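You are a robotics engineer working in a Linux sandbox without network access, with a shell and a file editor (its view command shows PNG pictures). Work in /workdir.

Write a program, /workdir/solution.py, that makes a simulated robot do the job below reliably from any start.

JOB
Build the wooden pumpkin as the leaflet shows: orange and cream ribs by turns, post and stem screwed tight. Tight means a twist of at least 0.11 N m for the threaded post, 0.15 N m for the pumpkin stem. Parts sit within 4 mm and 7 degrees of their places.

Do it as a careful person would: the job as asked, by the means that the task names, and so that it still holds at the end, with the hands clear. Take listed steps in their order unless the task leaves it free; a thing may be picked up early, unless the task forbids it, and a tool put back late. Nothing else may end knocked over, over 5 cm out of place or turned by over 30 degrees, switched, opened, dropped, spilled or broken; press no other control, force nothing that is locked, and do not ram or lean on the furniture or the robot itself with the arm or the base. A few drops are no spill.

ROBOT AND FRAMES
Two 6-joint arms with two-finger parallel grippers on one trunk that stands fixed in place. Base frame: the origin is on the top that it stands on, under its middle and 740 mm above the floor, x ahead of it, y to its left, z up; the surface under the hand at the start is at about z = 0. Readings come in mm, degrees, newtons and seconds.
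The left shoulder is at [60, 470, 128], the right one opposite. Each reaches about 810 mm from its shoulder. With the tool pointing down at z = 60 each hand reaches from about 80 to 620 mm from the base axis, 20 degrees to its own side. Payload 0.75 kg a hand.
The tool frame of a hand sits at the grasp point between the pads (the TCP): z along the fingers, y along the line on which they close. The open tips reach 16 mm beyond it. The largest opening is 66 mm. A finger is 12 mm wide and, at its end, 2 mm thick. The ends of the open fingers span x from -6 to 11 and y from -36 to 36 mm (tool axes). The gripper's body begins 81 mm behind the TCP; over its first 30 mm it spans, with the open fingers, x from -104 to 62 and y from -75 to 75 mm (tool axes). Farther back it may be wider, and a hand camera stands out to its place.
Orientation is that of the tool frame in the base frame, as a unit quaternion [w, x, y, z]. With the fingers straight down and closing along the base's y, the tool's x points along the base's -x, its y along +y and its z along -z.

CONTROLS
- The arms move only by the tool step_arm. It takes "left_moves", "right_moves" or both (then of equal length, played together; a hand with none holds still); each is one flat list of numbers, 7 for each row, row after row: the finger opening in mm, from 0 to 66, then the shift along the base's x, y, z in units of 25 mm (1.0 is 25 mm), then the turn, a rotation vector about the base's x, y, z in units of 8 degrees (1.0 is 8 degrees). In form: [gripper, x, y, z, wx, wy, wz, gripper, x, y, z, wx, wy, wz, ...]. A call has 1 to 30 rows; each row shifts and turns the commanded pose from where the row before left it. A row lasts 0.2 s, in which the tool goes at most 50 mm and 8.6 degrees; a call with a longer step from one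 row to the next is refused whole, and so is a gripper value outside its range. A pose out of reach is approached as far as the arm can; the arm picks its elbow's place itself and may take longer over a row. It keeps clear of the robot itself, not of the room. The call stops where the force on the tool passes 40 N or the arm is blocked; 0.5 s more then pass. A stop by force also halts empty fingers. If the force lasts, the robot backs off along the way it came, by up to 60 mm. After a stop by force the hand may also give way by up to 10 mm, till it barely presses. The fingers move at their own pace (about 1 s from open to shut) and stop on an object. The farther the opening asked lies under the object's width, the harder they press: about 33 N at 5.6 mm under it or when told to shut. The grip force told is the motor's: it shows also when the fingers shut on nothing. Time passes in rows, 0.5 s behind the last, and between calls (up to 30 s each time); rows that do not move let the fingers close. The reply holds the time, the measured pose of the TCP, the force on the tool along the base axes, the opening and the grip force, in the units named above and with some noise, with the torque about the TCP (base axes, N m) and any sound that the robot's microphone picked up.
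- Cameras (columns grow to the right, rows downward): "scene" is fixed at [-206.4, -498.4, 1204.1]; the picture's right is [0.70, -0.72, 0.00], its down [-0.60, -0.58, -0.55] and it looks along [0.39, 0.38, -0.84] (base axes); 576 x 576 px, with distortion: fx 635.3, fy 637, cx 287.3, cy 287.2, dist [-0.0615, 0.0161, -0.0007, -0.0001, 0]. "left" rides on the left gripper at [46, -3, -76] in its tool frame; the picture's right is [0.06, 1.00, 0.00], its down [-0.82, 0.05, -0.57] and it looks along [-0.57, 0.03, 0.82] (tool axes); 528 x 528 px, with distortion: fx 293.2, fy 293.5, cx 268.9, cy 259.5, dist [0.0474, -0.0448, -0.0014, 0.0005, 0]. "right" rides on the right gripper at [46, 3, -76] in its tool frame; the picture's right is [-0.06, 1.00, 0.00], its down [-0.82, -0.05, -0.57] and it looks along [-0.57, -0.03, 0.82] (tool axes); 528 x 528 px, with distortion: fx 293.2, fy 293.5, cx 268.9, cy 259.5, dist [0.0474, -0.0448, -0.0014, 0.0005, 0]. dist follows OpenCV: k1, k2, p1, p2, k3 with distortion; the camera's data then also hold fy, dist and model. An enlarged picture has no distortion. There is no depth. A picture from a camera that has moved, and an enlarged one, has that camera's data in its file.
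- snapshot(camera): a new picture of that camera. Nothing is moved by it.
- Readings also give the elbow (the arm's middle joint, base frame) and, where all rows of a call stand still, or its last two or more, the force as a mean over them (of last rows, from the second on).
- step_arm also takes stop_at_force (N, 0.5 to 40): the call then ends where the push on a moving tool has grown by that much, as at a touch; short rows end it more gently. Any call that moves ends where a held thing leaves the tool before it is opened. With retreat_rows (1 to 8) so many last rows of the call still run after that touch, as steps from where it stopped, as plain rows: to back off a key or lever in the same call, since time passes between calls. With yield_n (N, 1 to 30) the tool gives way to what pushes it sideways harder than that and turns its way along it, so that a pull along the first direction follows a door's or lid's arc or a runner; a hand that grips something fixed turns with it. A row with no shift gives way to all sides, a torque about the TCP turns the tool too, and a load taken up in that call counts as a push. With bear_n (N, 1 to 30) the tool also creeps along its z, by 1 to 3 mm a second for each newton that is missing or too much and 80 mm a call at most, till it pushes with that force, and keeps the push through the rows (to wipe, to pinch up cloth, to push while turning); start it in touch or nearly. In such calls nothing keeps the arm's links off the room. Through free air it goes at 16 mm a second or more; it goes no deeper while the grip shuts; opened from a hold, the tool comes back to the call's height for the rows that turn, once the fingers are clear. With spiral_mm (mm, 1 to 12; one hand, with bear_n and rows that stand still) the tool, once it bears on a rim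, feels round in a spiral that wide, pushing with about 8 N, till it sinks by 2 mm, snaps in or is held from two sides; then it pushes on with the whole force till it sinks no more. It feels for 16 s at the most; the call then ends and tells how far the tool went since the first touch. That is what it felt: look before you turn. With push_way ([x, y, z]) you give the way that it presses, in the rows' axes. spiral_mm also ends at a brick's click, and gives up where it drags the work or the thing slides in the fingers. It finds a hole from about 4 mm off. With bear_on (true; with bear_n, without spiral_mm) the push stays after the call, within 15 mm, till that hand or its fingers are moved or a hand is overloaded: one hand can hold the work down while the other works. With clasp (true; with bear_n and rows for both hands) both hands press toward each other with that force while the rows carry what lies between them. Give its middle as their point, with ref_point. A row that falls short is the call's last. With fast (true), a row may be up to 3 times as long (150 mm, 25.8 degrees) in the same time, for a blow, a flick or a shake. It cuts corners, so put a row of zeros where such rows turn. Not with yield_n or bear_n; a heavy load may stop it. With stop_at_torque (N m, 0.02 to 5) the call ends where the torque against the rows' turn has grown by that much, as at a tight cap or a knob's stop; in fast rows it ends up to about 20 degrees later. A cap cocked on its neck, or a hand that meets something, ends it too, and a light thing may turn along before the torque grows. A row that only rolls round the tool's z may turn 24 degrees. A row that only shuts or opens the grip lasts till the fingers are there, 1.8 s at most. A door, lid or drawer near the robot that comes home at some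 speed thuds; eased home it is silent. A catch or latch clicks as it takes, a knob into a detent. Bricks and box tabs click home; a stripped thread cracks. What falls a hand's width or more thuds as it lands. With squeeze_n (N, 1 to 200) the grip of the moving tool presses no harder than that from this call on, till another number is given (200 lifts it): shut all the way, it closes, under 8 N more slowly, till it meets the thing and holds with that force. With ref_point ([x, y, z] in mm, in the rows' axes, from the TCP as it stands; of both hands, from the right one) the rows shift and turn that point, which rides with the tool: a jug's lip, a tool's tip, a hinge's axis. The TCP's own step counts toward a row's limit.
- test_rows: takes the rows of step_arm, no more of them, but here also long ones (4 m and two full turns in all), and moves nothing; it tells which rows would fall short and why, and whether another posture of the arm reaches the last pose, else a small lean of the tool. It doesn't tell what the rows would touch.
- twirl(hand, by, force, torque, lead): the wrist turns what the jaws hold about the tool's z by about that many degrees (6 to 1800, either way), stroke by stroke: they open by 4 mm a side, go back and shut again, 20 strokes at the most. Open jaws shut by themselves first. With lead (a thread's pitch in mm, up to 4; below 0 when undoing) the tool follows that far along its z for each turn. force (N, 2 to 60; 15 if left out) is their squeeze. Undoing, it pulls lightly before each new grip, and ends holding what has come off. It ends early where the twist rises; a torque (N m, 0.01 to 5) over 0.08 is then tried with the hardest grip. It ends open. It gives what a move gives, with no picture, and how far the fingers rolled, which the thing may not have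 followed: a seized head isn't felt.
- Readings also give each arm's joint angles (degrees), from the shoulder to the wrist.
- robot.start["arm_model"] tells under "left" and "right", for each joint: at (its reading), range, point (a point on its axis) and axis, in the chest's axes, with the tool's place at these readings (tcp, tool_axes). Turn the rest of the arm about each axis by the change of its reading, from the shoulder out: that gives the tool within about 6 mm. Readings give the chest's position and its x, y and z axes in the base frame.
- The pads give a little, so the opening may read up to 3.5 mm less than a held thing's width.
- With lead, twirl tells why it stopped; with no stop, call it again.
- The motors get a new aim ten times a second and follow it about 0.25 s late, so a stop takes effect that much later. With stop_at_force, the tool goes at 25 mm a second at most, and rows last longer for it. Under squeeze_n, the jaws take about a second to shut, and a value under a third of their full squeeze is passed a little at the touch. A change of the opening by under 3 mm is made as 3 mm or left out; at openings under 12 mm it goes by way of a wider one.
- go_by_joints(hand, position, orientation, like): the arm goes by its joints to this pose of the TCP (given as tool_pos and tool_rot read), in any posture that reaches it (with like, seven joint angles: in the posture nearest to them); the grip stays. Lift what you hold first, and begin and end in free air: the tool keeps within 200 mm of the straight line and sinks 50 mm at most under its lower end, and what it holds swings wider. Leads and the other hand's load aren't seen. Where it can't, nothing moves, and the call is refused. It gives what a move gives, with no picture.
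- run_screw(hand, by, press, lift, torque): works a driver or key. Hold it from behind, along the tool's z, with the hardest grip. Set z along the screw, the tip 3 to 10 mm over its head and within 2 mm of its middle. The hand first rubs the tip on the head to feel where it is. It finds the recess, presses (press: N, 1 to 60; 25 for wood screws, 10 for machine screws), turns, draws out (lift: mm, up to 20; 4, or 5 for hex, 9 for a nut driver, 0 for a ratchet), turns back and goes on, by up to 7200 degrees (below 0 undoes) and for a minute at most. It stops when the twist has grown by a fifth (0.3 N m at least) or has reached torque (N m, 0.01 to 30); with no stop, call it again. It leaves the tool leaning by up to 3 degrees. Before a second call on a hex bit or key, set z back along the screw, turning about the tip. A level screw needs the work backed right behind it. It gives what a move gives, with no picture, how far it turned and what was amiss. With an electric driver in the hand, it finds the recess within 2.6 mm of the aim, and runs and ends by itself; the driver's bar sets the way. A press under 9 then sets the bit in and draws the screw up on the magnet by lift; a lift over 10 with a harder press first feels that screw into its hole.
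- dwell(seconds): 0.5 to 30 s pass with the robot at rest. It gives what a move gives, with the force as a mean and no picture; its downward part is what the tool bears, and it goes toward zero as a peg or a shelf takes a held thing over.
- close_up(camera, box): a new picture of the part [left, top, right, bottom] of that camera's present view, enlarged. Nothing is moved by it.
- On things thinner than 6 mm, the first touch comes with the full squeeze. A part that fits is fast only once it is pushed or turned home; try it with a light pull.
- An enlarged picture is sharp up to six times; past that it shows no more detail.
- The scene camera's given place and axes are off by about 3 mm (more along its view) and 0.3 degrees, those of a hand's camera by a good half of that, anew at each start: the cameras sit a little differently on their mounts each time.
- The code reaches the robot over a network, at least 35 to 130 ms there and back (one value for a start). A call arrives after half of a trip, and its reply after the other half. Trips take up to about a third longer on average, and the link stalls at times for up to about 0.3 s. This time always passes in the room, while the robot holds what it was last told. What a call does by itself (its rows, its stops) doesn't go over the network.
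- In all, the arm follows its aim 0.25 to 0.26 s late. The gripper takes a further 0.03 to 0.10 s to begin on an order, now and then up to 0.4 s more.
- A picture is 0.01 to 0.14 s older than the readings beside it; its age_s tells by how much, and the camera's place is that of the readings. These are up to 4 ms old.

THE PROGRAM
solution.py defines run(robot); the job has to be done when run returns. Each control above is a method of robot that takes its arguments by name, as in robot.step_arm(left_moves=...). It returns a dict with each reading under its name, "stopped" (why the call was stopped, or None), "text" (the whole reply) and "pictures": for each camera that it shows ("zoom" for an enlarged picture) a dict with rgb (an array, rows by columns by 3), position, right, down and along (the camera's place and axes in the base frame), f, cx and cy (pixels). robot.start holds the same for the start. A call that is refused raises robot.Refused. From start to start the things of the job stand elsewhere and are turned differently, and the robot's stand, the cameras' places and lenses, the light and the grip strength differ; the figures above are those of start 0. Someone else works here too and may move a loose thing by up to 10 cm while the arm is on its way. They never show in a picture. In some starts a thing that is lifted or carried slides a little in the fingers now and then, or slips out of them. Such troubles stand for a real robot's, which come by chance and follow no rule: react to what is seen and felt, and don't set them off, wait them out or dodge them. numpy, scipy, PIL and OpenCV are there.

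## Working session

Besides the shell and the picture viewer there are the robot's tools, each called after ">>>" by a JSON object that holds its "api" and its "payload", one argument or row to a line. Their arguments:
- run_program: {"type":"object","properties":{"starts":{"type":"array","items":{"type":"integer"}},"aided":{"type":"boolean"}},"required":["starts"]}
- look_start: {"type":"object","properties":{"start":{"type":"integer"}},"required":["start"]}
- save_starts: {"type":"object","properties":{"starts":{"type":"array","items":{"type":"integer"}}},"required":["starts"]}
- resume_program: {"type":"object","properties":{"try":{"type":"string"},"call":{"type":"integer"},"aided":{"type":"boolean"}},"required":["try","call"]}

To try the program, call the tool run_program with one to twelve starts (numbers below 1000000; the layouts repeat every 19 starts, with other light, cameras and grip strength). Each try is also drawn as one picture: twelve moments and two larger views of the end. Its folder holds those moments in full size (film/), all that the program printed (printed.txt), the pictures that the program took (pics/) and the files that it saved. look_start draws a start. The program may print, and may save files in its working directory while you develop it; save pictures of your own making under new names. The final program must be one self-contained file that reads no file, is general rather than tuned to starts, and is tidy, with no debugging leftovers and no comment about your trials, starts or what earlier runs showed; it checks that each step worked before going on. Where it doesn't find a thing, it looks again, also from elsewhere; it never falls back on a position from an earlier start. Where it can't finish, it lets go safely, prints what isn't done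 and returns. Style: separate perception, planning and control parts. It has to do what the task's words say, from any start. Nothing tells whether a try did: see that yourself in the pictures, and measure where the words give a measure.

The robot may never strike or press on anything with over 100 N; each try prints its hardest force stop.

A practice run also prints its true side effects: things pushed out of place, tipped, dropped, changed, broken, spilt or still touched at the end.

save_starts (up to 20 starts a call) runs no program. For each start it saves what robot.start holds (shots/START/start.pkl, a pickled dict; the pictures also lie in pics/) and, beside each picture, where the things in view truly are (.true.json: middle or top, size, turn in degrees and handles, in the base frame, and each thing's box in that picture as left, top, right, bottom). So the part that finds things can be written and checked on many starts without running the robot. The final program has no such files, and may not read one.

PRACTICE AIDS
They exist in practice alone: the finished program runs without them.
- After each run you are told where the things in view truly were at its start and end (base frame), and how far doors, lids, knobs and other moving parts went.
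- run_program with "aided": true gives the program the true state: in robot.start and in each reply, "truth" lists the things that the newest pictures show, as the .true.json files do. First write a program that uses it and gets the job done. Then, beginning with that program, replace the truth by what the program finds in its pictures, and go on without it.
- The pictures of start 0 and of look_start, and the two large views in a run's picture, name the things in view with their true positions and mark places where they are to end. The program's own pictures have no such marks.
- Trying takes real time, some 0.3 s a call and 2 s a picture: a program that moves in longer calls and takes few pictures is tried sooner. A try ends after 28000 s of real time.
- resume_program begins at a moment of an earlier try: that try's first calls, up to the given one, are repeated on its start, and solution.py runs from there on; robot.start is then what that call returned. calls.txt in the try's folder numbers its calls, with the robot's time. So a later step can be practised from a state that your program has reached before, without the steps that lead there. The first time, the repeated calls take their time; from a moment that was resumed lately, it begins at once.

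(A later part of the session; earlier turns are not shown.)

```bash
cd /workdir; cat src/f_world.py src/g_kinematics.py src/h_planning.py
```

```text
# =====================================================================================
# What is known of the table
# =====================================================================================

Grasp = namedtuple("Grasp", "place width cost")


def grasp(x, z, lean, width, cost=0.0, heading=0.0):
    """Both ways round of a grasp that closes along y and comes from above, leaning toward +x."""
    return [Grasp(turn(z=heading) @ shift(x, 0, z) @ turn(y=180 + lean) @ turn(z=flip), width,
                  cost + (min(abs(lean), 90) / 35) ** 2) for flip in (0, 180)]


def edge_grasps(x, z, across, width):
    """Grasps with the fingertips on the edges of a plate that lies flat; they close at an angle to its x."""
    return [Grasp(shift(x, 0, z) @ turn(y=-across) @ turn(x=side) @ turn(z=flip) @ shift(z=-14.5), width, 10.0)
            for side in (90, -90) for flip in (90, -90)]


def spun(rest, step=15):
    return [turn(z=angle) @ rest for angle in range(0, 360, step)]


class Kind:
    """What is known of a sort of thing.

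    `rests` are the poses in which it stays on the table, and `slots` the radius, height and number of its slots.
    A part's `tip` goes in first, `depth` deep. A `round` part may be turned at will; it is screwed down the last bit.
    """

    def __init__(self, shapes, rests, grasps=(), tip=(0, 0, 0), depth=0.0, round=False, slots=None):
        self.shapes, self.rests, self.grasps, self.slots = shapes, rests, sum(grasps, []), slots
        self.tip, self.depth, self.round = np.array(tip, float), depth, round
        self.turns = spun(np.eye(4)) if round else [np.eye(4)]
        self.entry = depth - round * THREAD_TRAVEL
        points = np.concatenate([shape.points for shape in shapes])
        self.points = points[np.unique(np.round(points / 9), axis=0, return_index=True)[1]]


BASE_KIND = Kind([BASE, STUD], [shift(z=BASE_TOP)], slots=(SLOT_RADIUS, 0, 8))
PLATE_RESTS = spun(shift(z=3) @ turn(x=90), 12) + spun(shift(z=3) @ turn(x=-90), 12)
RIB_KIND = Kind([RIB], PLATE_RESTS, [
    *(grasp(-8, 117, lean, 6) for lean in (-30, -20, -10, 0, 10, 20, 30)),
    *(grasp(9, 108, lean, 6, 0.2) for lean in (10, 20, 30, 40, 50)),
    *(grasp(25, 86, lean, 6, 0.6) for lean in (40, 55, 70)),
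    *(grasp(-28, 116, lean, 6, 1.0) for lean in (-45, -30, -15)),
    grasp(31, 58, 90, 6, 3.0), edge_grasps(29.7, 58, 0, 26.3), edge_grasps(21, 26, -27, 27)],
    tip=(0, 0, -RIB_TENON), depth=RIB_TENON)
LEAF_KIND = Kind([LEAF], PLATE_RESTS, [
    *(grasp(20, 35, lean, 6) for lean in (-20, -10, 0, 10, 20)),
    *(grasp(27, 32, lean, 6, 0.3) for lean in (30, 45, 60)),
    grasp(33, 24, 90, 6, 2.0), edge_grasps(6.5, 10, -38, 12)],
    tip=(0, 0, -LEAF_TENON), depth=LEAF_TENON)
POST_KIND = Kind([POST, POST_STUD], spun(shift(z=10) @ turn(y=90), 10), [
    *(grasp(0, 114, lean, 20) for lean in (0, 10, 20, 30)),
    *(grasp(0, height, lean, 20, 1.0) for height in (55, 75) for lean in (45, 60, 75, 90))],
    depth=STUD_HEIGHT, round=True)
STEM_KIND = Kind([STEM], [np.eye(4), *spun(shift(z=12.5) @ turn(y=96), 24)], [
    *(grasp(0, 25, lean, 23) for lean in (0, 10, 20, 30)),
    *(grasp(0, 14, lean, 24, 1.0) for lean in (60, 75, 90, 105))],
    depth=POST_HEIGHT - CROWN_SEAT - CROWN_HEIGHT, round=True)
CROWN_KIND = Kind([CROWN], [np.eye(4)], [
    grasp(8 * np.sin(lean * DEG), 13 + 8 * np.cos(lean * DEG), lean, 58, 0, heading)
    for heading in np.arange(0, 360, 11.25) for lean in (0, 15, 30, 45, 90, 180)],
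    tip=(0, 0, POST_WOOD - CROWN_SEAT), depth=POST_HEIGHT - POST_WOOD, slots=(LEAF_RADIUS, CROWN_HEIGHT, 2))


class Thing:
    """A part, a holder or the base. Things that stand in another one, or are held, ride on its frame."""

    def __init__(self, name, kind, material, holder=None, along=0.0, height=0.0):
        self.name, self.kind, self.material = name, kind, material
        self.frame = Frame(shift(0, along * HOLDER_PITCH, height), holder and holder.frame)
        self.bodies = [Body(shape, self.frame, None if count else material) for count, shape in enumerate(kind.shapes)]
        self.body = self.bodies[0]

    def world(self):
        return self.frame.world()

    def points(self):
        return carry(self.world(), self.kind.points)


class World:
    """The things of the job, as far as they have been found, and the fixed obstacles."""

    def __init__(self, shoulders):
        self.base = Thing("base", BASE_KIND, "walnut")
        self.holders = long_rack, short_rack, block = [
            Thing(name, Kind([shape], spun(np.eye(4), 12)), "pine")
            for name, shape in (("long rack", LONG_RACK), ("short rack", SHORT_RACK), ("leaf block", LEAF_BLOCK))]
        self.ribs = [Thing(f"{colour} rib", RIB_KIND, colour, rack, start + k, HOLDER_TOP)
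                     for rack, start, colours in ((long_rack, -2, "orange orange cream cream"),
                                                  (short_rack, -1.5, "orange cream orange cream"))
                     for k, colour in enumerate(colours.split())]
        self.leaves = [Thing("leaf", LEAF_KIND, "green", block, along, HOLDER_TOP) for along in (-0.5, 0.5)]
        self.post = Thing("post", POST_KIND, "walnut", long_rack, 2, POST_FOOT)
        self.crown, self.stem = Thing("crown", CROWN_KIND, "green"), Thing("stem", STEM_KIND, "bark")
        self.things = [self.base, *self.holders, *self.ribs, *self.leaves, self.post, self.crown, self.stem]
        self.missing = [thing for thing in self.things if thing.frame.parent is None]
        pedestal = Lathe([(105, 0), (105, 20), (72, 30), (62, 150)], spacing=20, sides=12)
        self.fixtures = [Body(Lathe([(48, 0), (48, 70), (26, 90), (26, 900)], spacing=40, sides=12), Frame(np.eye(4))),
                         *(Body(pedestal, Frame(shift(x, y))) for x, y, _ in shoulders)]

    def add_obstacle(self, outline, height):
        self.fixtures.append(Body(Prism(outline, 0, height, spacing=40), Frame(np.eye(4))))

    def group(self, thing):
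        """A thing and all that rides on it."""
        return [thing] + [other for other in self.things if other is not thing and thing.frame in other.frame.chain()]

    def carrier(self, thing):
        """The thing that stands on the table and bears this one; else this one."""
        return next((other for other in self.things if other.frame is thing.frame.chain()[-1]), thing)

    def bodies(self, without=()):
        return self.fixtures + [body for thing in self.things for body in thing.bodies
                                if thing not in without and self.carrier(thing) not in self.missing]


# =====================================================================================
# Planning: the arm's kinematics
# =====================================================================================

def spins(axis, angles):
    """Poses that turn by these angles about y (axis 1) or z (axis 2)."""
    a, b = (axis + 1) % 3, (axis + 2) % 3
    result = np.zeros(np.shape(angles) + (4, 4))
    result[..., axis, axis] = result[..., 3, 3] = 1
    result[..., a, a] = result[..., b, b] = np.cos(angles * DEG)
    result[..., b, a] = np.sin(angles * DEG)
    result[..., a, b] = -result[..., b, a]
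    return result


class Chain:
    """Waist, shoulder, elbow and a three-joint wrist. The methods take one posture or pose, or many."""
    AXES = (2, 1, 1, 2, 1, 2)
    INWARD_LIMIT, LEAST_BEND, LEAST_WRIST_BEND = 74.5, 20.0, 20.0

    def __init__(self, model, chest):
        used = [k for k, axis in enumerate(model["axis"]) if any(axis)]
        points = np.array(model["point"])[used] + chest
        self.shoulder = points[1]
        waist, lean = bearing(points[4] - points[1]), model["at"][1]
        self.upper = (points[2] - points[1]) @ (turn(z=waist) @ turn(y=lean))[:3, :3] * [1, 0, 1]
        self.fore, self.palm = length(points[4] - points[2]), length(model["tcp"] + chest - points[4])
        self.steps = [shift(*self.shoulder), np.eye(4), shift(*self.upper), shift(z=self.fore), np.eye(4),
                      shift(z=self.palm)]
        self.outward = np.sign(self.shoulder[1])
        self.low, self.high = (np.array(model["range"])[used] + [4, -4]).T
        self.low[0], self.high[0] = sorted([-self.outward * self.INWARD_LIMIT, self.outward * 100])
        self.low[2], self.low[4] = self.LEAST_BEND, self.LEAST_WRIST_BEND

    def links(self, joints):
        """The poses of the six links; the last one is the tool's."""
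        result, link = [], np.eye(4)
        for axis, step, angles in zip(self.AXES, self.steps, np.moveaxis(np.asarray(joints, float), -1, 0)):
            link = link @ step @ spins(axis, angles)
            result.append(link)
        return np.stack(result, -3)

    def tool(self, joints):
        return self.links(joints)[..., 5, :, :]

    def solve(self, tools):
        """The joints for poses of the tool, with the elbow up. Poses out of reach give a stretched arm."""
        wrist = tools[..., :3, 3] - self.palm * tools[..., :3, 2] - self.shoulder
        upper, crook, span = length(self.upper), np.arctan2(self.upper[0], self.upper[2]), length(wrist)
        bend = np.arccos(np.clip((span ** 2 - upper ** 2 - self.fore ** 2) / (2 * upper * self.fore), -1, 1))
        lean = (np.arctan2(length(wrist[..., :2]), wrist[..., 2])
                - np.arctan2(self.fore * np.sin(bend), upper + self.fore * np.cos(bend)))
        waist = np.arctan2(wrist[..., 1], wrist[..., 0])
        rest = np.swapaxes(spins(2, waist / DEG) @ spins(1, (lean + bend) / DEG), -1, -2) @ tools
        return np.stack([waist, lean - crook, bend + crook, np.arctan2(rest[..., 1, 2], rest[..., 0, 2]),
                         np.arccos(np.clip(rest[..., 2, 2], -1, 1)),
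                         np.arctan2(rest[..., 2, 1], -rest[..., 2, 0])], -1) / DEG

    def room(self, joints):
        """How many degrees the nearest joint is from its limit."""
        return np.minimum(joints - self.low, self.high - joints).min(-1)

    def axes(self, links):
        return np.stack([links[..., k, :3, axis] for k, axis in enumerate(self.AXES)], -2)

    def loads(self, joints):
        """The torque of the arm's weight on each joint, in N m."""
        links = self.links(joints)
        places, result = links[..., :3, 3], 0
        gripper = (places[..., 4, :] + places[..., 5, :]) / 2
        for place, weight, bearers in ((places[..., 2, :], 8, 2), (places[..., 4, :], 6, 3), (gripper, 8, 5)):
            moments = np.cross(place[..., None, :] - places, -weight * UP / 1000)
            result = result + (moments * self.axes(links)).sum(-1) * (np.arange(6) < bearers)
        return result


class Calibration:
    """How far the joints truly are from their readings, how much they give under load, and where the camera sits."""
    SPREAD = np.array([0.4, 0.5, 0.6, 3, 3, 3] + [1e-3, 0.04, 0.06, 0.5, 0.5, 1e-3] + [1.7] * 3 + [0.17] * 3)

    def __init__(self, chain, mount):
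        self.chain, self.given_mount, self.values = chain, mount, np.zeros(len(self.SPREAD))

    def true(self, read):
        return read + self.values[:6] + self.values[6:12] * self.chain.loads(read)

    def read(self, true):
        guess = true - self.values[:6]
        return guess + true - self.true(guess)

    def mount(self):
        return self.given_mount @ from_twist(self.values[12:])


Sighting = namedtuple("Sighting", "calibration read camera covariance")


def calibrate(sightings, base):
    """Fit the arms to the camera poses that were seen relative to the base. Gives the base's pose and the misfits."""
    calibrations = list(dict.fromkeys(sighting.calibration for sighting in sightings))
    noise = np.diag([0.3] * 3 + [0.1] * 3) ** 2
    weights = [np.linalg.inv(np.linalg.cholesky(sighting.covariance + noise)) for sighting in sightings]

    def misfits(values):
        for calibration, own in zip(calibrations, values[3:].reshape(len(calibrations), -1)):
            calibration.values = own * Calibration.SPREAD
        place = base @ shift(10 * values[0], 10 * values[1]) @ turn(z=3 * values[2])
        return place, np.array([weight @ to_twist(inverse(place @ camera) @ own.chain.tool(own.true(read)) @ own.mount())
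                                for weight, (own, read, camera, _) in zip(weights, sightings)])

    start = np.concatenate([np.zeros(3)] + [own.values / Calibration.SPREAD for own in calibrations])
    result = least_squares(lambda values: np.r_[misfits(values)[1].ravel(), values], start, loss="soft_l1", f_scale=2.5,
                           max_nfev=12)
    place, left = misfits(result.x)
    return place, length(left)


# =====================================================================================
# Planning: clear paths, viewpoints and grasps
# =====================================================================================

OPEN = 66.0
LEVERS = np.array([8.0, 8.0, 7.0, 3.5, 4.5, 2.0])
UPPER_ARM = np.array([(0, 0, z, 42) for z in (70, 120, 170, 220, 265)] + [(25, 0, 295, 42)], float)
FOREARM = np.array([(0, 0, 0, 46), (0, 0, 50, 42), (0, 0, 100, 36), (0, 0, 145, 36), (0, 0, 190, 40),
                    (0, 0, 240, 46), (0, 0, 295, 50)], float)
PALM = np.array([(0, 0, -170, 40), (0, 0, -135, 36), (48, 0, -80, 16), (-48, 0, -125, 16), (-79, 0, -112, 30),
                 *((x, y, -100, 21) for x in (-11, 11) for y in (-36, -12, 12, 36))], float)
FINGER = np.array([(side * (5.5 + 0.28 * depth - radius), radius, 16 - depth, radius)
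                   for depth, radius in ((1.5, 1.5), (6, 2.1), (11, 2.9), (17, 3.9), (24, 5), (33, 6.5), (44, 8.5),
                                         (57, 11), (76, 19)) for side in (-1, 0, 1)])


def hand_balls(opening):
    """The gripper as balls (x, y, z, radius) in the tool frame."""
    finger = FINGER + [0, opening / 2, 0, 0]
    return np.r_[PALM, finger, finger * [1, -1, 1, 1]]


def placed(balls, places):
    """The balls in each of these poses."""
    middles = balls[:, :3] @ np.swapaxes(places[..., :3, :3], -1, -2) + places[..., None, :3, 3]
    return np.concatenate([middles, np.broadcast_to(balls[:, 3:], middles.shape[:-1] + (1,))], -1)


def arm_balls(chain, joints, opening):
    links = chain.links(joints)
    return np.concatenate([placed(UPPER_ARM, links[..., 1, :, :]), placed(FOREARM, links[..., 2, :, :]),
                           placed(hand_balls(opening), links[..., 5, :, :])], -2)


def gaps(balls, others):
    """The least gap between each set of balls and the other set, or the other sets one by one."""
    squares = ((balls[..., :3] ** 2).sum(-1)[..., None] + (others[..., :3] ** 2).sum(-1)[..., None, :]
               - 2 * balls[..., :3] @ np.swapaxes(others[..., :3], -1, -2))
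    return (np.sqrt(np.maximum(squares, 0)) - balls[..., 3:] - others[..., None, :, 3]).min((-1, -2))


def travel_length(joints):
    """About how far the hand goes when the joints change by so much."""
    return length(joints * LEVERS)


def between(start, goal, step):
    count = int(travel_length(goal - start) / step) + 2
    return start + np.linspace(0, 1, count)[:, None] * (goal - start)


class Space:
    """The room that an arm has among some bodies and the other arm's balls, with the points of its load."""
    FAR, MARGIN = 40.0, 22.0
    TABLE_WIDTH, TABLE_DEPTH, SIDE_HEIGHT = 590.0, 740.0, 230.0

    def __init__(self, chain, opening, bodies, others, load=np.zeros((0, 3))):
        self.chain, self.opening, self.others = chain, opening, others
        self.load = np.c_[load, np.ones(len(load))]
        self.bodies = [(body.shape, inverse(body.world()), carry(body.world(), body.shape.middle)) for body in bodies]

    def clearance(self, joints):
        joints = np.atleast_2d(joints)
        balls = np.concatenate([arm_balls(self.chain, joints, self.opening), placed(self.load, self.chain.tool(joints))], 1)
        upper, balls = balls[:, :len(UPPER_ARM)], balls[:, len(UPPER_ARM):]
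        x, y, z, radius = np.moveaxis(balls, -1, 0)
        room = np.min([z, self.TABLE_DEPTH - x, np.maximum(self.TABLE_WIDTH - np.abs(y), z - self.SIDE_HEIGHT)], 0)
        room = np.minimum(room - radius, self.FAR)
        for shape, into, middle in self.bodies:
            near = length(balls[..., :3] - middle) - radius - shape.radius < room
            if near.any():
                room[near] = np.minimum(room[near], shape.distance(carry(into, balls[near, :3])) - radius[near])
        room = np.minimum(room.min(1), gaps(balls[:, len(FOREARM):], upper))
        return np.minimum(room, gaps(balls, self.others)) if len(self.others) else room

    def path(self, start, goal, random):
        """Postures from start to goal that keep clear, less so near cramped ends; None if none are found."""
        ends = np.array([start, goal])
        end_room = self.clearance(ends) - 2

        def clear(one, other):
            for joints in (between(one, other, 45.0), between(one, other, 8.0)):
                need = (end_room + 0.12 * travel_length(joints[:, None] - ends)).min(1)
                if (self.clearance(joints) < np.minimum(need, self.MARGIN)).any():
                    return False
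            return True

        corners = [start, goal] if clear(start, goal) else self._explore(start, goal, clear, random)
        if corners is None:
            return None
        for _ in range(30 if len(corners) > 2 else 0):
            dense = [joints for pair in zip(corners, corners[1:]) for joints in between(*pair, 60.0)[:-1]] + [goal]
            one, other = sorted(random.integers(len(dense), size=2))
            if other > one + 1 and clear(dense[one], dense[other]):
                corners = dense[:one + 1] + dense[other:]
        return np.concatenate([between(*pair, 4.0)[:-1] for pair in zip(corners, corners[1:])] + [[goal]])

    def _explore(self, start, goal, clear, random):
        """Grow trees of clear moves from both ends till they meet."""
        trees = [[(start, None)], [(goal, None)]]

        def nearest(tree, joints):
            return tree[np.argmin(travel_length(np.array([node[0] for node in tree]) - joints))]

        def branch(node):
            return [] if node is None else [node[0]] + branch(node[1])

        for count in range(900):
            tree, other = trees[count % 2], trees[1 - count % 2]
            aim = tree[random.integers(len(tree))][0] + random.normal(size=6) * random.choice([15, 50, 120]) / LEVERS
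            aim = np.clip(aim + random.random() * np.array([0, -14, 5, 0, 9, 0]), self.chain.low, self.chain.high)
            parent = nearest(tree, aim)
            if clear(parent[0], aim):
                tree.append((aim, parent))
                meeting = nearest(other, aim)
                if clear(aim, meeting[0]):
                    corners = branch(tree[-1])[::-1] + branch(meeting)
                    return corners[::-1] if count % 2 else corners
        return None


def straight(chain, start, goal):
    """Postures that take the tool along the straight line between two poses."""
    twist = to_twist(inverse(start) @ goal)
    parts = np.linspace(0, 1, int(length(twist) / 2) + 2)
    return chain.solve(np.array([start @ from_twist(part * twist) for part in parts]))


def strain(chain, joints):
    """A cost that grows toward the joints' limits and is infinite beyond them."""
    room = chain.room(joints)
    return np.where(room < 0, np.inf, (np.maximum(18 - room, 0) / 10) ** 2)


def viewpoints(chain, mount, target, distances, elevations, rolls=(0,)):
    """The postures in which the hand's camera has the target just beyond the open fingers, and the tool's poses."""
    tools = np.array([
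        shift(*target) @ turn(z=heading) @ turn(y=90 + elevation) @ turn(z=roll) @ shift(z=-distance) @ turn(y=12)
        @ shift(*-mount[:3, 3]) for heading in range(0, 360, 15) for elevation in elevations
        for distance in distances for roll in rolls])
    joints = chain.solve(tools)
    reached = chain.room(joints) > 3
    return joints[reached], tools[reached]


def opening_for(grasp):
    return min(OPEN, grasp.width + 20)


Hold = namedtuple("Hold", "cost grasp place joints")
BACK_OFF = shift(z=-42)


def holds(chain, kind, grasps, places, rise):
    """For each grasp, the ways that an arm can hold a part at one of the places, come there and lift it; best first."""
    places = np.array([place @ spin for place in places for spin in kind.turns])
    tools = places[None] @ np.array([grasp.place for grasp in grasps])[:, None]
    joints = chain.solve(np.array([tools, tools @ BACK_OFF, shift(z=rise) @ tools]))
    costs = strain(chain, joints).mean(0) + (joints[0, ..., 5] / 130) ** 2 + (joints[0, ..., 3] / 100) ** 2
    costs[np.abs(joints - joints[0]).max((0, -1)) > 45] = np.inf
    return [[Hold(costs[g, p], grasp, places[p], joints[:, g, p]) for p in np.argsort(costs[g]) if costs[g, p] < np.inf]
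            for g, grasp in enumerate(grasps)]


def clear_hold(choices, chain, bodies, least=2.5):
    """The best of some holds, all with one grasp, in which the hand touches nothing; a close call costs more."""
    if not choices:
        return None
    space = Space(chain, opening_for(choices[0].grasp), bodies, ())
    room = space.clearance(np.concatenate([hold.joints[:2] for hold in choices])).reshape(-1, 2).min(1)
    return min((hold._replace(cost=hold.cost + max(0, 9 - gap) / 4) for hold, gap in zip(choices, room) if gap > least),
               key=first, default=None)


def meetings(giver, given, taker, taken, random):
    """Postures of two arms in which both hold one part, by the grasps `given` and `taken`; best first."""
    places = np.array([pose(rotation, (x, y, z)) for rotation in Rotation.random(400, random_state=random).as_matrix()
                       for x, y, z in random.uniform((260, -120, 200), (430, 120, 320), (6, 3))]) @ inverse(taken.place)
    giving = giver.solve(np.array([places @ given.place, places @ given.place @ BACK_OFF @ BACK_OFF]))
    taking = taker.solve(np.array([places @ taken.place, places @ taken.place @ BACK_OFF @ BACK_OFF]))
    costs = sum(strain(chain, joints).sum(0) + (joints[0, :, 3:] ** 2 / [100 ** 2, 200 ** 2, 130 ** 2]).sum(1)
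                + np.where(np.abs(joints[1] - joints[0]).max(1) > 45, np.inf, 0)
                for chain, joints in ((giver, giving), (taker, taking)))
    return [(giving[:, k], taking[:, k]) for k in np.argsort(costs)[:40] if costs[k] < np.inf]
```

```bash
cd /workdir; cat src/i_control.py src/j_eyes.py
```

```text
# =====================================================================================
# Control
# =====================================================================================

class Trouble(Exception):
    """A step did not work."""


class Dropped(Trouble):
    """The held part has left the fingers."""


class Arm:
    """Moves one arm. Poses and postures are true ones; the joints' play is taken up ahead of each move."""
    USUAL_PLAY = np.array([0.25, 0.5, 0.3, 0.05, 0.05, 0.2])
    SAG = np.array([0, 0.14, 0.13, 0.5, 0.5, 0])
    SHIFTS = np.mgrid[-1:1.01:0.2, -1:1.01:0.2, -1:1.01:0.2].reshape(3, -1).T
    ROWS, ROW_MM, ROW_DEGREES = 30, 34.0, 7.0

    def __init__(self, robot, side):
        self.robot, self.side, start = robot, side, robot.start
        self.chain = Chain(start["arm_model"][side], np.array(start["chest position"]))
        self.calibration = Calibration(self.chain, inverse(self._read_pose(start)) @ picture_pose(start["pictures"][side]))
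        self.tool, self.fix = Frame(np.eye(4)), np.eye(4)
        self.pads, self.eye = Frame(np.eye(4), self.tool), Frame(np.eye(4), self.tool)
        self.part = self.grasp = None
        self.opening, self.most_play = OPEN, self.USUAL_PLAY
        self._note(start)
        self._rebase()

    def _read_pose(self, reply):
        w, x, y, z = reply[f"{self.side}_tool_rot"]
        return pose(Rotation.from_quat([x, y, z, w]).as_matrix(), reply[f"{self.side}_tool_pos"])

    def _note(self, reply):
        self.gap, self.force = reply[f"{self.side}_opening"], np.array(reply[f"{self.side}_ft_force"])
        self._note_pose(self._read_pose(reply))

    def _note_pose(self, read_pose):
        self.read = self.chain.solve(read_pose)
        self.refresh()

    def note_picture(self, picture):
        self._note_pose(picture_pose(picture) @ inverse(self.calibration.given_mount))

    def _rebase(self):
        """Guess the robot's command, which was set anew, from the readings."""
        self.command, self.in_step = self.read - self.SAG * self.chain.loads(self.read), False
        self.wanted, self.play, self.owed = self.read, np.zeros(6), np.zeros(6)

    def fall_in_step(self):
        """Make the guessed command the robot's own, so that single joints can be moved alone. Needs free air."""
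        if not self.in_step:
            self._rebase()
            tool = self.chain.tool(self.command)
            try:
                self._note(self.robot.go_by_joints(
                    hand=self.side, position=tool[:3, 3].tolist(), like=np.insert(self.command, 2, 0).tolist(),
                    orientation=np.roll(Rotation.from_matrix(tool[:3, :3]).as_quat(), 1).tolist()))
                self.in_step = True
            except self.robot.Refused:
                pass

    def refresh(self):
        self.joints = self.calibration.true(self.read)
        self.tool.local, self.eye.local = self.fix @ self.chain.tool(self.joints), self.calibration.mount()

    def keep_fit(self):
        """Keep what a fit has found of the tool's pose, for the moves nearby."""
        self.fix = self.tool.local @ inverse(self.chain.tool(self.joints))

    def balls(self):
        balls = arm_balls(self.chain, self.joints, self.gap)
        return placed(balls, self.fix)

    def follow(self, path, room=None, pace=1.0):
        """Go through a dense row of postures, slowly at its ends and where there is little room."""
        tools = self.chain.tool(path)
        turns = Rotation.from_matrix(tools[1:, :3, :3] @ np.swapaxes(tools[:-1, :3, :3], 1, 2)).magnitude() / DEG
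        steps = np.maximum(length(np.diff(tools[:, :3, 3], axis=0)), turns * self.ROW_MM / self.ROW_DEGREES) + 1e-6
        gone = np.cumsum(steps) - steps / 2
        speeds = np.minimum(pace * self.ROW_MM, 4 + 0.6 * np.minimum(gone, steps.sum() - gone))
        if room is not None:
            speeds = np.minimum(speeds, np.maximum(6, 1.1 * minimum_filter1d(room, 15)[1:]))
        times = np.r_[0, np.cumsum(steps / speeds)]
        moments = np.linspace(0, times[-1], int(times[-1]) + 2)[1:]
        postures = self.calibration.read(np.array([np.interp(moments, times, joint) for joint in path.T]).T)
        self.ease()
        for group in np.array_split(postures, 1 + len(postures) // self.ROWS):
            self._play([self._row(posture) for posture in group] + [self._row(group[-1])])

    def _row(self, wanted):
        play = np.clip(self.play + 6 * (wanted - self.wanted), -self.most_play, self.most_play)
        command = self.command + wanted - self.wanted + play - self.play
        self.wanted, self.play = wanted, play
        return self._row_to(command)

    def _row_to(self, command):
        before, after = self.chain.tool([self.command, command])
        self.command = command
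        spin = Rotation.from_matrix(after[:3, :3] @ before[:3, :3].T).as_rotvec() / DEG
        return [self.opening, *(after[:3, 3] - before[:3, 3]) / 25, *spin / 8]

    def _play(self, rows, **options):
        reply = self.robot.step_arm(**{f"{self.side}_moves": [float(value) for row in rows for value in row]}, **options)
        self._note(reply)
        short = any("out of reach" in key for key in reply)
        if reply["stopped"] or short:
            self._rebase()
        if self.part and not self.holding():
            raise Dropped(f"the {self.part.name} slipped out of the {self.side} hand")
        if reply["stopped"] or short:
            raise Trouble(f"the {self.side} arm stopped: {reply['stopped'] or 'out of reach'}")
        return reply

    def holding(self):
        return self.gap > self.grasp.width - max(3.5, 0.3 * self.grasp.width)

    def grip(self, opening):
        if opening != self.opening:
            self.opening = opening
            self._play([[opening, 0, 0, 0, 0, 0, 0]])

    def take(self, part, grasp):
        """Shut the fingers on a part, which rides on the hand from then on."""
        self.grip(0.0)
        self.grasp = grasp
        if not self.holding() or self.gap > grasp.width + 3:
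            self.grip(opening_for(grasp))
            raise Trouble(f"the {self.side} hand missed the {part.name}")
        self.part, self.pads.local = part, np.eye(4)
        part.frame.parent, part.frame.local = self.pads, inverse(grasp.place)

    def let_go(self):
        self.part = None
        self.grip(opening_for(self.grasp))

    def in_hand(self):
        """The pose of the held part in the tool frame."""
        return self.pads.local @ self.part.frame.local

    def slide(self, place, pace=0.4):
        """Take the tool straight to a pose."""
        path = straight(self.chain, self.chain.tool(self.joints), inverse(self.fix) @ place)
        if self.chain.room(path).min() < min(self.chain.room(path[0]), -2.5) or np.abs(np.diff(path, axis=0)).max() > 20:
            raise Trouble(f"the {self.side} arm can't go straight there")
        self.follow(path, pace=pace)

    def _joint_slopes(self):
        """How far the commanded joints turn for each mm that the command shifts."""
        start = self.chain.tool(self.command)
        return self.chain.solve(np.array([shift(*way) @ start for way in np.eye(3)])) - self.command

    def _point_slopes(self, point):
        """How far a point of the tool goes for each degree of each joint."""
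        links = self.chain.links(self.joints)
        return np.cross(self.chain.axes(links), carry(links[5], point) - links[:, :3, 3]) * DEG

    def _shift_command(self, by):
        self.command = self.chain.solve(shift(*by) @ self.chain.tool(self.command))
        self._play([[self.opening, *by / 25, 0, 0, 0], [self.opening] + [0] * 6])
        self.wanted = self.read

    def creep(self, step, point=(0, 0, 0), free=False):
        """Shift a point of the tool by a few mm, by that shift of the command which gets it there despite the play.

        What a blocked tool fails to do is owed, and makes it press. In `free` air the step tells how large the play is.
        """
        joint_slopes, point_slopes, by = self._joint_slopes(), self._point_slopes(point), np.array(step, float)
        for span in (10, 2):
            shifts = by + span * self.SHIFTS
            strains = self.play + shifts @ joint_slopes
            moves = strains - np.clip(strains, -self.most_play, self.most_play)
            best = np.argmin(length(moves @ point_slopes - step) ** 2 + 0.004 * length(shifts - step) ** 2)
            by = shifts[best]
        before, swing = self.read, (strains[best] - moves[best] - self.play) / self.most_play
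        self.play = strains[best] - moves[best]
        self._shift_command(by)
        short = moves[best] - (self.read - before)
        blocked = not free and (self.read - before) @ point_slopes @ step < 0.5 * length(step) ** 2
        self.owed = (self.owed + short) * blocked
        if free:
            self.play = self.play / self.most_play
            self.most_play = np.clip(self.most_play + 0.5 * short * swing / (swing ** 2 + 2), 0.03, 1.0)
            self.play = self.play * self.most_play

    def overtravel(self):
        """How many mm lower the tool would be if nothing held it up."""
        return -self.owed @ self._point_slopes((0, 0, 0))[:, 2]

    def ease(self):
        """Take most of the pressure off."""
        by, strain = -0.5 * self.owed @ self._point_slopes((0, 0, 0)), self.play + self.owed
        self.owed, self.wanted = np.zeros(6), self.read
        if length(by) > 1.5:
            self.play = np.clip(strain + by @ self._joint_slopes(), -self.most_play, self.most_play)
            self._shift_command(by)

    def roll(self, to, step=20.0):
        """Turn the last joint alone to an angle. Gives the torque that it then bears, friction included."""
        count = int(abs(to - self.command[5]) / step) + 1
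        commands = [np.r_[self.command[:5], angle] for angle in np.linspace(self.command[5], to, count + 1)[1:]]
        reply = self._play([[self.opening, 0, 0, 0, *self._row_to(command)[4:]] for command in commands])
        return -self.chain.tool(self.read)[:3, 2] @ reply[f"{self.side}_ft_torque"]

    def glide(self, goal, point=(0, 0, 0), within=0.6, stride=3.0, free=True):
        """Take a point of the tool to a goal nearby, in small steps that keep to the straight line."""
        start = carry(self.tool.world(), point)
        count = int(length(goal - start) / stride) + 1
        for part in [*np.arange(1, count) / count, *np.ones(6)]:
            miss = start + part * (goal - start) - carry(self.tool.world(), point)
            if part == 1 and length(miss * [1, 1, 0.5]) < within:
                return
            self.creep(miss * min(1, 1.5 * stride / length(miss)), point, free)

    def settle(self, place, point=(0, 0, 0), within=0.6):
        """Bring the tool to a pose nearby, most precisely at one of its points."""
        off = to_twist(inverse(self.tool.world()) @ place)
        if length(off[3:]) > 1.3 or length(off[:3]) > 12:
            self.slide(place, pace=0.25)
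        self.glide(carry(place, point), point, within, stride=6.0)


# =====================================================================================
# Perception: keeping the world in line with what the cameras show
# =====================================================================================

class Camera:
    """The scene camera, or the one on an arm."""

    def __init__(self, robot, name, arm=None):
        picture = robot.start["pictures"][name]
        self.robot, self.name, self.arm = robot, name, arm
        self.frame = arm.eye if arm else Frame(picture_pose(picture))
        self.lens = View(picture, self.frame, np.zeros(3) if arm else None)

    def view(self, points=None, margin=12.0):
        """A new picture: the whole one, or an enlarged one of these points."""
        if points is None:
            picture = self.robot.snapshot(camera=self.name)["pictures"][self.name]
        else:
            size = self.lens.size[0]
            pixels = np.clip(self.lens.project(points), 0, size)
            half = np.ptp(pixels, axis=0).max() / 2 + margin * self.lens.scale(points.mean(0))
            half = np.clip(half, size / 12, size / 2 - 1)
            middle = np.clip((pixels.min(0) + pixels.max(0)) / 2, half, size - half)
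            box = np.r_[middle - half, middle + half].tolist()
            picture = self.robot.close_up(camera=self.name, box=box)["pictures"]["zoom"]
        if self.arm:
            self.arm.note_picture(picture)
        return View(picture, self.frame, self.lens.table_colour)


class Eyes:
    """Finds things and measures their poses, and with them those of the hands."""
    HAND_SLACK = (1.5, 1.5, 1.5, 0.5, 0.5, 0.5)
    SCENE_SLACK = (0.5, 0.5, 2, 0.1, 0.1, 0.05)
    PAD_SLACK = (3, 1, 3, 1, 4, 1)
    SEATED_SLACK = (0.3, 0.3, 0.5, 1, 1, 1)
    LOOSE_SLACK = (4, 4, 4, 5, 5, 5)
    TABLE = (330, 0), (330, 560)

    def __init__(self, robot, world, arms):
        self.world, self.arms = world, arms
        self.scene = Camera(robot, "scene")
        self.cameras = {arm: Camera(robot, arm.side, arm) for arm in arms}

    def balls(self):
        return np.concatenate([arm.balls() for arm in self.arms])

    def fit(self, views, things, reach=4.0, loose=()):
        """Fit things, the hands that hold or see them and the scene camera to the views."""
        slacks = {}
        for thing in things:
            holder = next((arm for arm in self.arms if arm.pads is thing.frame.parent), None)
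            spin = np.array([1, 1, 1, 1, 1, not thing.kind.round])
            if holder:
                slacks.update({holder.pads: self.PAD_SLACK, holder.tool: self.HAND_SLACK})
            elif thing in loose:
                slacks[thing.frame] = self.LOOSE_SLACK * spin
            elif thing.frame.parent:
                thing.frame.local = upright(thing.frame.local)
                slacks[thing.frame] = self.SEATED_SLACK * spin
            else:
                steep = np.abs(thing.world()[2, :3]) > 0.9
                slacks[thing.frame] = np.r_[reach * ~steep, 2 * reach * steep]
        for view in views:
            if view.frame.parent:
                slacks[view.frame.parent] = self.HAND_SLACK
            elif len(views) > 1:
                slacks[view.frame] = self.SCENE_SLACK
        fit = Fit(views, [body for thing in things for body in thing.bodies], slacks,
                  Blockers(self.world.bodies(), self.balls()), reach)
        for arm in self.arms:
            arm.keep_fit()
        return fit

    def undo(self, fit):
        fit.undo()
        for arm in self.arms:
            arm.keep_fit()

    def search(self, view, thing, spots=None):
        """The best score and pose of a thing, with what it bears, on the table."""
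        group = self.world.group(thing)
        others = view.covered(self.world.bodies(without=group))
        search = Search(view, thing.frame, [member.body for member in group],
                        others | view.covered(balls=self.balls()), others)
        step = np.clip(thing.body.shape.radius / 5, 4, 12)
        rests = thing.kind.rests if len(group) == 1 or len(thing.kind.rests) > 1 else spun(thing.kind.rests[0], 10)
        return search.on_ground(rests, ground_spots(*(spots or self.TABLE), step), step, 12 * (len(rests) > 1))

    def turn_to_slots(self, view, thing):
        """Turn a round thing whose slots are empty so that they lie where the view shows them."""
        if thing.kind.slots and len(self.world.group(thing)) == 1:
            by = slot_bearing(view, thing.world(), *thing.kind.slots)
            thing.frame.put(thing.world() @ turn(z=wrap(by, 360 / thing.kind.slots[2])))

    def confirm(self, camera, thing):
        """Measure a thing on the table, with what it bears, in an enlarged picture; say whether it is there."""
        group = self.world.group(thing)
        view = camera.view(np.concatenate([member.points() for member in group]), margin=25)
        starts = [member.frame.local for member in group]
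        fit = self.fit([view], group, reach=9)
        if thing.kind.slots and fit.support(thing.body, rims=True) < 0.5:
            self.turn_to_slots(view, thing)
            fit = self.fit([view], group, reach=3)
        if np.mean([fit.support(member.body) for member in group]) > 0.45:
            return True
        for member, start in zip(group, starts):
            member.frame.local = start
        return False

    def find(self, camera, things, spots=None):
        """Look for missing things in one picture. Those that show best are taken first."""
        view, world = camera.view(), self.world
        scores = {thing: self.search(view, thing, spots)[0] + thing.body.shape.radius / 200 for thing in things}
        for thing in sorted(things, key=scores.get, reverse=True):
            score, place = self.search(view, thing, spots)
            if score > 0.25:
                thing.frame.put(place)
                world.missing.remove(thing)
                if not self.confirm(camera, thing):
                    world.missing.append(thing)

    def note_leaflet(self):
        view = self.scene.view()
        outline = find_leaflet(view, view.covered(balls=self.balls()))
        if outline is not None:
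            self.world.add_obstacle(outline, LEAFLET_HEIGHT)

    def sight_base(self, arm):
        """Where the arm's camera is, as told by the base; None if the base does not show."""
        camera, base = self.cameras[arm], self.world.base
        view = camera.view()
        if not camera.lens.table_colour.any():
            view.table_colour = camera.lens.table_colour = view.find_table_colour()
        view.frame = Frame(arm.eye.world())
        search = Search(view, base.frame, [base.body], view.covered(balls=self.balls()))
        _, place = search.polish(base.world(), (16, 16, 0, 0, 0, 0))
        place = place @ turn(z=wrap(slot_bearing(view, place, *BASE_KIND.slots), 45))
        view.frame.put(base.world() @ inverse(place) @ view.frame.world())
        blockers = Blockers(self.world.bodies(), placed(self.balls(), view.frame.world() @ inverse(arm.eye.world())))
        for reach in (10, 3):
            fit = Fit([view], base.bodies, {view.frame: (25, 25, 25, 6, 6, 6)}, blockers, reach)
        if min(fit.support(base.body), fit.support(base.body, rims=True)) > 0.55:
            return Sighting(arm.calibration, arm.read, inverse(base.world()) @ view.frame.world(),
                            np.linalg.inv(fit.information))
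        return None

    def aim_scene(self):
        """Correct the scene camera by the base."""
        base = self.world.base
        view = self.scene.view(base.points(), margin=30)
        fit = Fit([view], base.bodies, {view.frame: (3, 3, 5, 0.3, 0.3, 0.3)},
                  Blockers(self.world.bodies(), self.balls()), reach=12)
        if fit.support(base.body) < 0.5:
            fit.undo()

    def look_at(self, arm, part):
        """Measure a part, and what it stands in, from the arm's camera; say whether it shows where it should."""
        carrier = self.world.carrier(part)
        things = self.world.group(carrier)
        view = self.cameras[arm].view(np.r_[part.points(), carrier.points()])
        for reach, least in ((4, 0.55), (9, 0.4)):
            fit = self.fit([view], things, reach, loose=[part] if tilt(part.world()) > 10 else [])
            if fit.support(part.body) > least:
                return True
            self.undo(fit)
        return False

    def gauge(self, part, onto, target, loose=()):
        """Measure a part against the thing that takes it, near the point `target`, with all the cameras."""
        things = list(dict.fromkeys([part, *self.world.group(self.world.carrier(onto))]))
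        points = np.r_[part.points(), target + 45 * np.r_[np.eye(3)[:2], -np.eye(3)[:2]]]
        cameras = [camera for camera in (self.scene, *self.cameras.values())
                   if camera.lens.contains(camera.lens.project(target))]
        return self.fit([camera.view(points) for camera in cameras], things, reach=5, loose=loose)
```

```bash
cd /workdir; cat src/k_cell.py src/l_hands.py src/m_job.py
```

```text
# =====================================================================================
# Control: the two arms among the things
# =====================================================================================

class Cell:
    """Moves the arms clear of all things and of each other, and takes them where they can see."""

    def __init__(self, robot):
        self.arms = [Arm(robot, side) for side in ("left", "right")]
        self.world = World([arm.chain.shoulder for arm in self.arms])
        self.eyes = Eyes(robot, self.world, self.arms)
        self.random, self.sightings = np.random.default_rng(0), []

    def other(self, arm):
        return self.arms[1 - self.arms.index(arm)]

    def space(self, arm, others=None):
        load = carry(arm.in_hand(), arm.part.kind.points) if arm.part else np.zeros((0, 3))
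        return Space(arm.chain, arm.gap, self.world.bodies(without=[arm.part]),
                     self.other(arm).balls() if others is None else others, load)

    def travel(self, arm, goal):
        """Take an arm to a posture. The other one, if it is empty, makes way."""
        other = self.other(arm)
        arm.fall_in_step()
        if not other.part and gaps(arm_balls(arm.chain, goal, arm.gap), other.balls()) < Space.MARGIN:
            self.park(other)
        for last in (False, True):
            space = self.space(arm)
            path = space.path(arm.joints, goal, self.random)
            if path is not None:
                arm.fix = np.eye(4)
                return arm.follow(path, space.clearance(path))
            if last or other.part:
                raise Trouble(f"the {arm.side} arm finds no clear way")
            self.park(other)

    def park(self, arm, swing=30.0):
        """Take an arm up and out to its side."""
        arm.fall_in_step()
        space = self.space(arm)
        path = space.path(arm.joints, np.array([arm.chain.outward * swing, -15, 85, 0, 100, 0]), self.random)
        if path is None:
            raise Trouble(f"the {arm.side} arm finds no clear way")
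        arm.fix = np.eye(4)
        arm.follow(path, space.clearance(path))

    def vantages(self, arm, points, near, others=None, facing=None):
        """Postures from which the arm's camera sees the points, best first.

        They should be `near` a posture, clear of the balls `others`, and look along `facing` if that is given.
        """
        target, mount = points.mean(0), arm.calibration.mount()
        joints, tools = viewpoints(arm.chain, mount, target, (180, 230, 300), (20, 35, 50, 65, 80))
        room = self.space(arm, others).clearance(joints)
        joints, eyes = joints[room > 25], (tools @ mount)[room > 25, :3, 3]
        blockers = Blockers(self.world.bodies(), self.other(arm).balls())
        scores = np.array([1 - blockers.hide(points, eye).mean() for eye in eyes]) * (230 / length(eyes - target)) ** 0.5
        if facing is not None:
            scores *= 0.3 + facing(unit(target - eyes))
        return joints[np.argsort(travel_length(joints - near) / 4000 + strain(arm.chain, joints) / 30 - scores)]

    def survey(self):
        """Find all the things on the table, and learn how the arms and cameras truly stand."""
        for arm in self.arms:
            self.park(arm)
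        self.eyes.note_leaflet()
        self.find_missing()
        for arm in self.arms:
            self.sight_base(arm)
        self.eyes.aim_scene()
        for thing in self.world.things[1:]:
            if thing.frame.parent is None:
                self.eyes.confirm(self.eyes.scene, thing)

    def find_missing(self):
        self.eyes.find(self.eyes.scene, list(self.world.missing))
        if self.world.missing:
            raise Trouble("not found: " + ", ".join(thing.name for thing in self.world.missing))

    def sight_base(self, arm, wanted=5):
        """Look at the base in postures that differ much, and calibrate the arms by that."""
        base = self.world.base
        joints, tools = viewpoints(arm.chain, arm.calibration.mount(), base.world()[:3, 3], (240, 290),
                                   (45, 60, 75), (-60, 0, 60))
        good = (self.space(arm).clearance(joints) > 35) & (arm.chain.room(joints) > 8)
        joints, steepness = joints[good], -(tools @ arm.calibration.mount())[good, 2, 2]
        merits, count = steepness - length(joints[:, 3:]) / 1000, 0
        apart = np.full(len(joints), np.inf)
        for _ in range(2 * wanted):
            goal = joints[np.argmax(merits)]
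            self.travel(arm, goal)
            sighting = self.eyes.sight_base(arm)
            if sighting:
                self.sightings.append(sighting)
                base.frame.put(calibrate(self.sightings, base.world())[0])
                for each in self.arms:
                    each.refresh()
                count += 1
                if count == wanted:
                    return self.park(arm)
            merits = apart = np.minimum(apart, length((joints - goal) * [2, 2, 2, 1, 1.5, 0.6]))
        raise Trouble(f"the {arm.side} hand's camera does not show the base")


# =====================================================================================
# Control: picking a part up and putting it in its place
# =====================================================================================

Plan = namedtuple("Plan", "cost arm grasp")


class Hands(Cell):
    """Handles one part at a time. A seat is a part's final pose in the frame of the thing that takes it."""
    LIFT, HOVER, STROKE = 30.0, 16.0, 160.0

    def plan(self, part, places):
        """The best arm and grasp that take a part from where it is to one of the places."""
        kind, bodies, options = part.kind, self.world.bodies(), []
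        for arm in self.arms:
            picks = holds(arm.chain, kind, kind.grasps, [part.world()], self.LIFT)
            puts = holds(arm.chain, kind, kind.grasps, places, kind.depth + self.HOVER)
            options += [(grasp.cost + pick[0].cost + put[0].cost, arm, grasp, pick, put)
                        for grasp, pick, put in zip(kind.grasps, picks, puts) if pick and put]
        best = Plan(np.inf, None, None)
        for least, arm, grasp, *ends in sorted(options, key=first):
            if least < best.cost:
                ends = [clear_hold(choices, arm.chain, bodies) for choices in ends]
                if all(ends):
                    best = min(best, Plan(grasp.cost + ends[0].cost + ends[1].cost, arm, grasp), key=first)
        return best

    def hold(self, arm, part, grasp, places, rise):
        hold = clear_hold(holds(arm.chain, part.kind, [grasp], places, rise)[0], arm.chain,
                          self.world.bodies(without=[part]), least=1.0)
        if hold is None:
            raise Trouble(f"the {arm.side} hand has no room to hold the {part.name}")
        return hold

    def inspect(self, arm, part, near):
        """Go and look at a part with the arm's camera."""
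        for joints in self.vantages(arm, thinned(part.points(), 30), near)[:2]:
            self.travel(arm, joints)
            if self.eyes.look_at(arm, part):
                return
        raise Trouble(f"the {part.name} is not where it was")

    def reach_for(self, arm, part, grasp):
        """Bring the open fingers round a part."""
        self.inspect(arm, part, self.hold(arm, part, grasp, [part.world()], self.LIFT).joints[1])
        hold = self.hold(arm, part, grasp, [part.world()], self.LIFT)
        tool = inverse(part.world()) @ hold.place @ grasp.place
        arm.grip(opening_for(grasp))
        self.travel(arm, hold.joints[1])
        if not self.eyes.look_at(arm, part):
            raise Trouble(f"the {part.name} is not where it was")
        arm.settle(part.world() @ tool @ BACK_OFF, within=2.0)
        arm.slide(part.world() @ tool @ shift(z=-6))
        arm.glide((part.world() @ tool)[:3, 3])

    def pick(self, arm, part, grasp):
        self.reach_for(arm, part, grasp)
        arm.take(part, grasp)
        arm.glide(arm.tool.world()[:3, 3] + 18 * UP, within=3.0, free=False)
        arm.slide(shift(z=self.LIFT - 18) @ arm.tool.world())

    def watch(self, arm, target):
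        """Take the other arm to where it sees the lower end of the held part from the side."""
        watcher, part = self.other(arm), arm.part
        points = part.points()
        points = np.r_[thinned(points[points[:, 2] < points[:, 2].min() + 35], 20), target + 6 * np.eye(3)]
        swept = np.r_[arm.balls(), arm.balls() - [0, 0, 40, 0], arm.balls() + [0, 0, 40, 0]]
        across = arm.tool.world()[:3, 1]
        vantages = self.vantages(watcher, points, watcher.joints, swept,
                                 lambda ways: 0.6 * np.abs(ways @ across) + 0.4 * length(ways[:, :2]))
        if len(vantages):
            watcher.grip(OPEN)
            self.travel(watcher, vantages[0])

    def offset(self, part, onto, seat):
        """Where the part's tip is from the mouth of its place."""
        return carry(part.world(), part.kind.tip) - carry(onto.world() @ seat, part.kind.tip) - part.kind.depth * UP

    def aim(self, arm, onto, seat, gap):
        """Bring the held part's tip right over its place, `gap` above it, by the joints' readings."""
        kind = arm.part.kind
        arm.settle(shift(z=kind.depth + gap) @ onto.world() @ seat @ inverse(arm.in_hand()),
                   carry(arm.in_hand(), kind.tip))

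    def gauge(self, part, onto, seat, loose=()):
        return self.eyes.gauge(part, onto, carry(shift(z=part.kind.depth) @ onto.world() @ seat, part.kind.tip), loose)

    def align(self, arm, onto, seat, gap, within):
        """Aim till the cameras confirm it."""
        part = arm.part
        for _ in range(4):
            fit = self.gauge(part, onto, seat)
            offset = self.offset(part, onto, seat)
            turned = to_twist(part.world() @ inverse(onto.world() @ seat))[3:]
            if length(offset[:2]) < within and abs(offset[2] - gap) < max(1.5, gap / 3) and np.abs(turned).max() < 1.2:
                return
            self.aim(arm, onto, seat, gap)

    def hover(self, arm, onto, seats):
        part, kind = arm.part, arm.part.kind
        grasp = arm.grasp._replace(place=inverse(arm.in_hand()))
        hold = self.hold(arm, part, grasp, [onto.world() @ seat for seat in seats], kind.depth + self.HOVER)
        seat = inverse(onto.world()) @ hold.place
        self.travel(arm, hold.joints[2])
        self.watch(arm, carry(shift(z=kind.depth) @ hold.place, kind.tip))
        self.align(arm, onto, seat, self.HOVER, within=2.0)
        return seat

    def press_in(self, arm, onto, seat):
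        """Lower the held part, steering its tip, till it stops; tell how deep it has gone."""
        part = arm.part
        tip = carry(arm.in_hand(), part.kind.tip)
        for _ in range(50):
            x, y, gap = self.offset(part, onto, seat)
            if gap < -2.5:
                arm.creep((0, 0, -3), tip)
            elif gap > 1 and np.hypot(x, y) > 0.9 + 0.3 * max(gap - 3, 0):
                arm.creep((-x, -y, np.clip(3 - gap, -2, 1)), tip, free=gap > 2)
            else:
                arm.creep((-x, -y, -2), tip)
            if arm.overtravel() > (5 if gap > -3 else 7):
                break
        return -self.offset(part, onto, seat)[2]

    def insert(self, arm, onto, seat):
        part, depth = arm.part, arm.part.kind.entry
        for _ in range(5):
            arm.ease()
            self.aim(arm, onto, seat, 5)
            self.gauge(part, onto, seat)
            if self.press_in(arm, onto, seat) > depth - 2:
                self.gauge(part, onto, seat)
                if -self.offset(part, onto, seat)[2] > depth - 2:
                    return
        raise Trouble(f"the {part.name} does not go in")

    def release(self, arm, onto):
        part = arm.part
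        arm.ease()
        part.frame.attach(onto.frame)
        arm.let_go()
        arm.slide(arm.tool.world() @ BACK_OFF)

    def seated(self, part, onto, seat):
        """Say whether the cameras show a part in its place."""
        part.frame.parent, part.frame.local = onto.frame, seat
        fit = self.gauge(part, onto, seat, loose=[part])
        off = to_twist(inverse(seat) @ part.frame.local)
        return fit.support(part.body) > 0.5 and length(off[:3]) < 3.0 and length(off[3:]) < 5.0

    def stroke(self, arm, friction, goal, snug):
        """Turn the gripped part till the wrist is at its end, the goal is reached or the fingers may have slipped.

        Gives the highest twist that the part has borne.
        """
        twists = [0.1 * snug]
        while arm.command[5] < self.STROKE and sum(twist > 0.11 for twist in twists) < 4:
            step = 20 if max(twists[-2:]) < 0.08 else 4
            twists.append(arm.roll(min(arm.command[5] + step, self.STROKE), step=8) - friction)
            if np.mean(twists[-2:]) > goal:
                break
        return np.convolve(twists, [0.5, 0.5]).max()

    def screw_down(self, arm, part, onto, seat, twist):
        """Turn a part stroke by stroke, with the hand upright over it, till it has borne well over the twist."""
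        grasp, goal, borne = part.kind.grasps[0], twist + 0.07, []
        self.reach_for(arm, part, grasp)
        arm.roll(-self.STROKE)
        friction = np.mean([arm.roll(arm.command[5] + 4) for _ in range(8)][1:])
        while len(borne) < 12 and max(borne, default=0) < goal and sum(value > 0.11 for value in borne) < 4:
            snug = max(borne, default=0) > 0.08
            arm.roll(-40 if snug else -self.STROKE)
            self.gauge(part, onto, seat, loose=[part])
            tool = upright(part.world()) @ grasp.place
            arm.settle(tool @ turn(z=bearing((inverse(tool) @ arm.tool.world())[:3, 0])), within=0.7)
            arm.grip(0.0)
            arm.creep((0, 0, -3))
            borne.append(self.stroke(arm, friction, goal, snug))
            arm.ease()
            arm.grip(opening_for(grasp))
        arm.slide(arm.tool.world() @ BACK_OFF)
        if max(borne) < twist + 0.02:
            raise Trouble(f"the {part.name} does not come tight")


# =====================================================================================
# The job
# =====================================================================================

SLOTS = [turn(z=45 * slot) @ shift(SLOT_RADIUS) for slot in range(8)]


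class Job(Hands):
    def mount(self, part, onto, seats):
        plan = self.plan(part, [onto.world() @ seat for seat in seats])
        if plan.arm is None:
            raise Trouble(f"no hand can take the {part.name} to its place")
        self.pick(plan.arm, part, plan.grasp)
        seat = self.hover(plan.arm, onto, seats)
        self.insert(plan.arm, onto, seat)
        self.release(plan.arm, onto)
        self.seated(part, onto, shift(z=part.kind.depth - part.kind.entry) @ seat)
        return seat

    def tighten(self, part, onto, seat, twist):
        costs = {arm: min((hold.cost for hold in holds(arm.chain, part.kind, part.kind.grasps[:1], [part.world()], 0)[0]),
                          default=np.inf) for arm in self.arms}
        arm = min(costs, key=costs.get)
        if gaps(self.other(arm).balls(), np.array([[*carry(part.world(), (0, 0, 230)), 130]])) < 0:
            self.park(self.other(arm))
        self.screw_down(arm, part, onto, seat, twist)
        self.seated(part, onto, seat)

    def share_slots(self):
        """Give each rib the slot that is easiest to reach, the colours by turns."""
        ribs, base = self.world.ribs, self.world.base.world()
        costs = np.minimum([[self.plan(rib, [base @ seat]).cost for seat in SLOTS] for rib in ribs], 100)
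        orange = np.array([rib.material == "orange" for rib in ribs])
        options = [costs + 1000 * (orange[:, None] != (np.arange(8) % 2 == parity)) for parity in (0, 1)]
        best = min(options, key=lambda option: option[linear_sum_assignment(option)].sum())
        return dict(zip(ribs, linear_sum_assignment(best)[1]))
```

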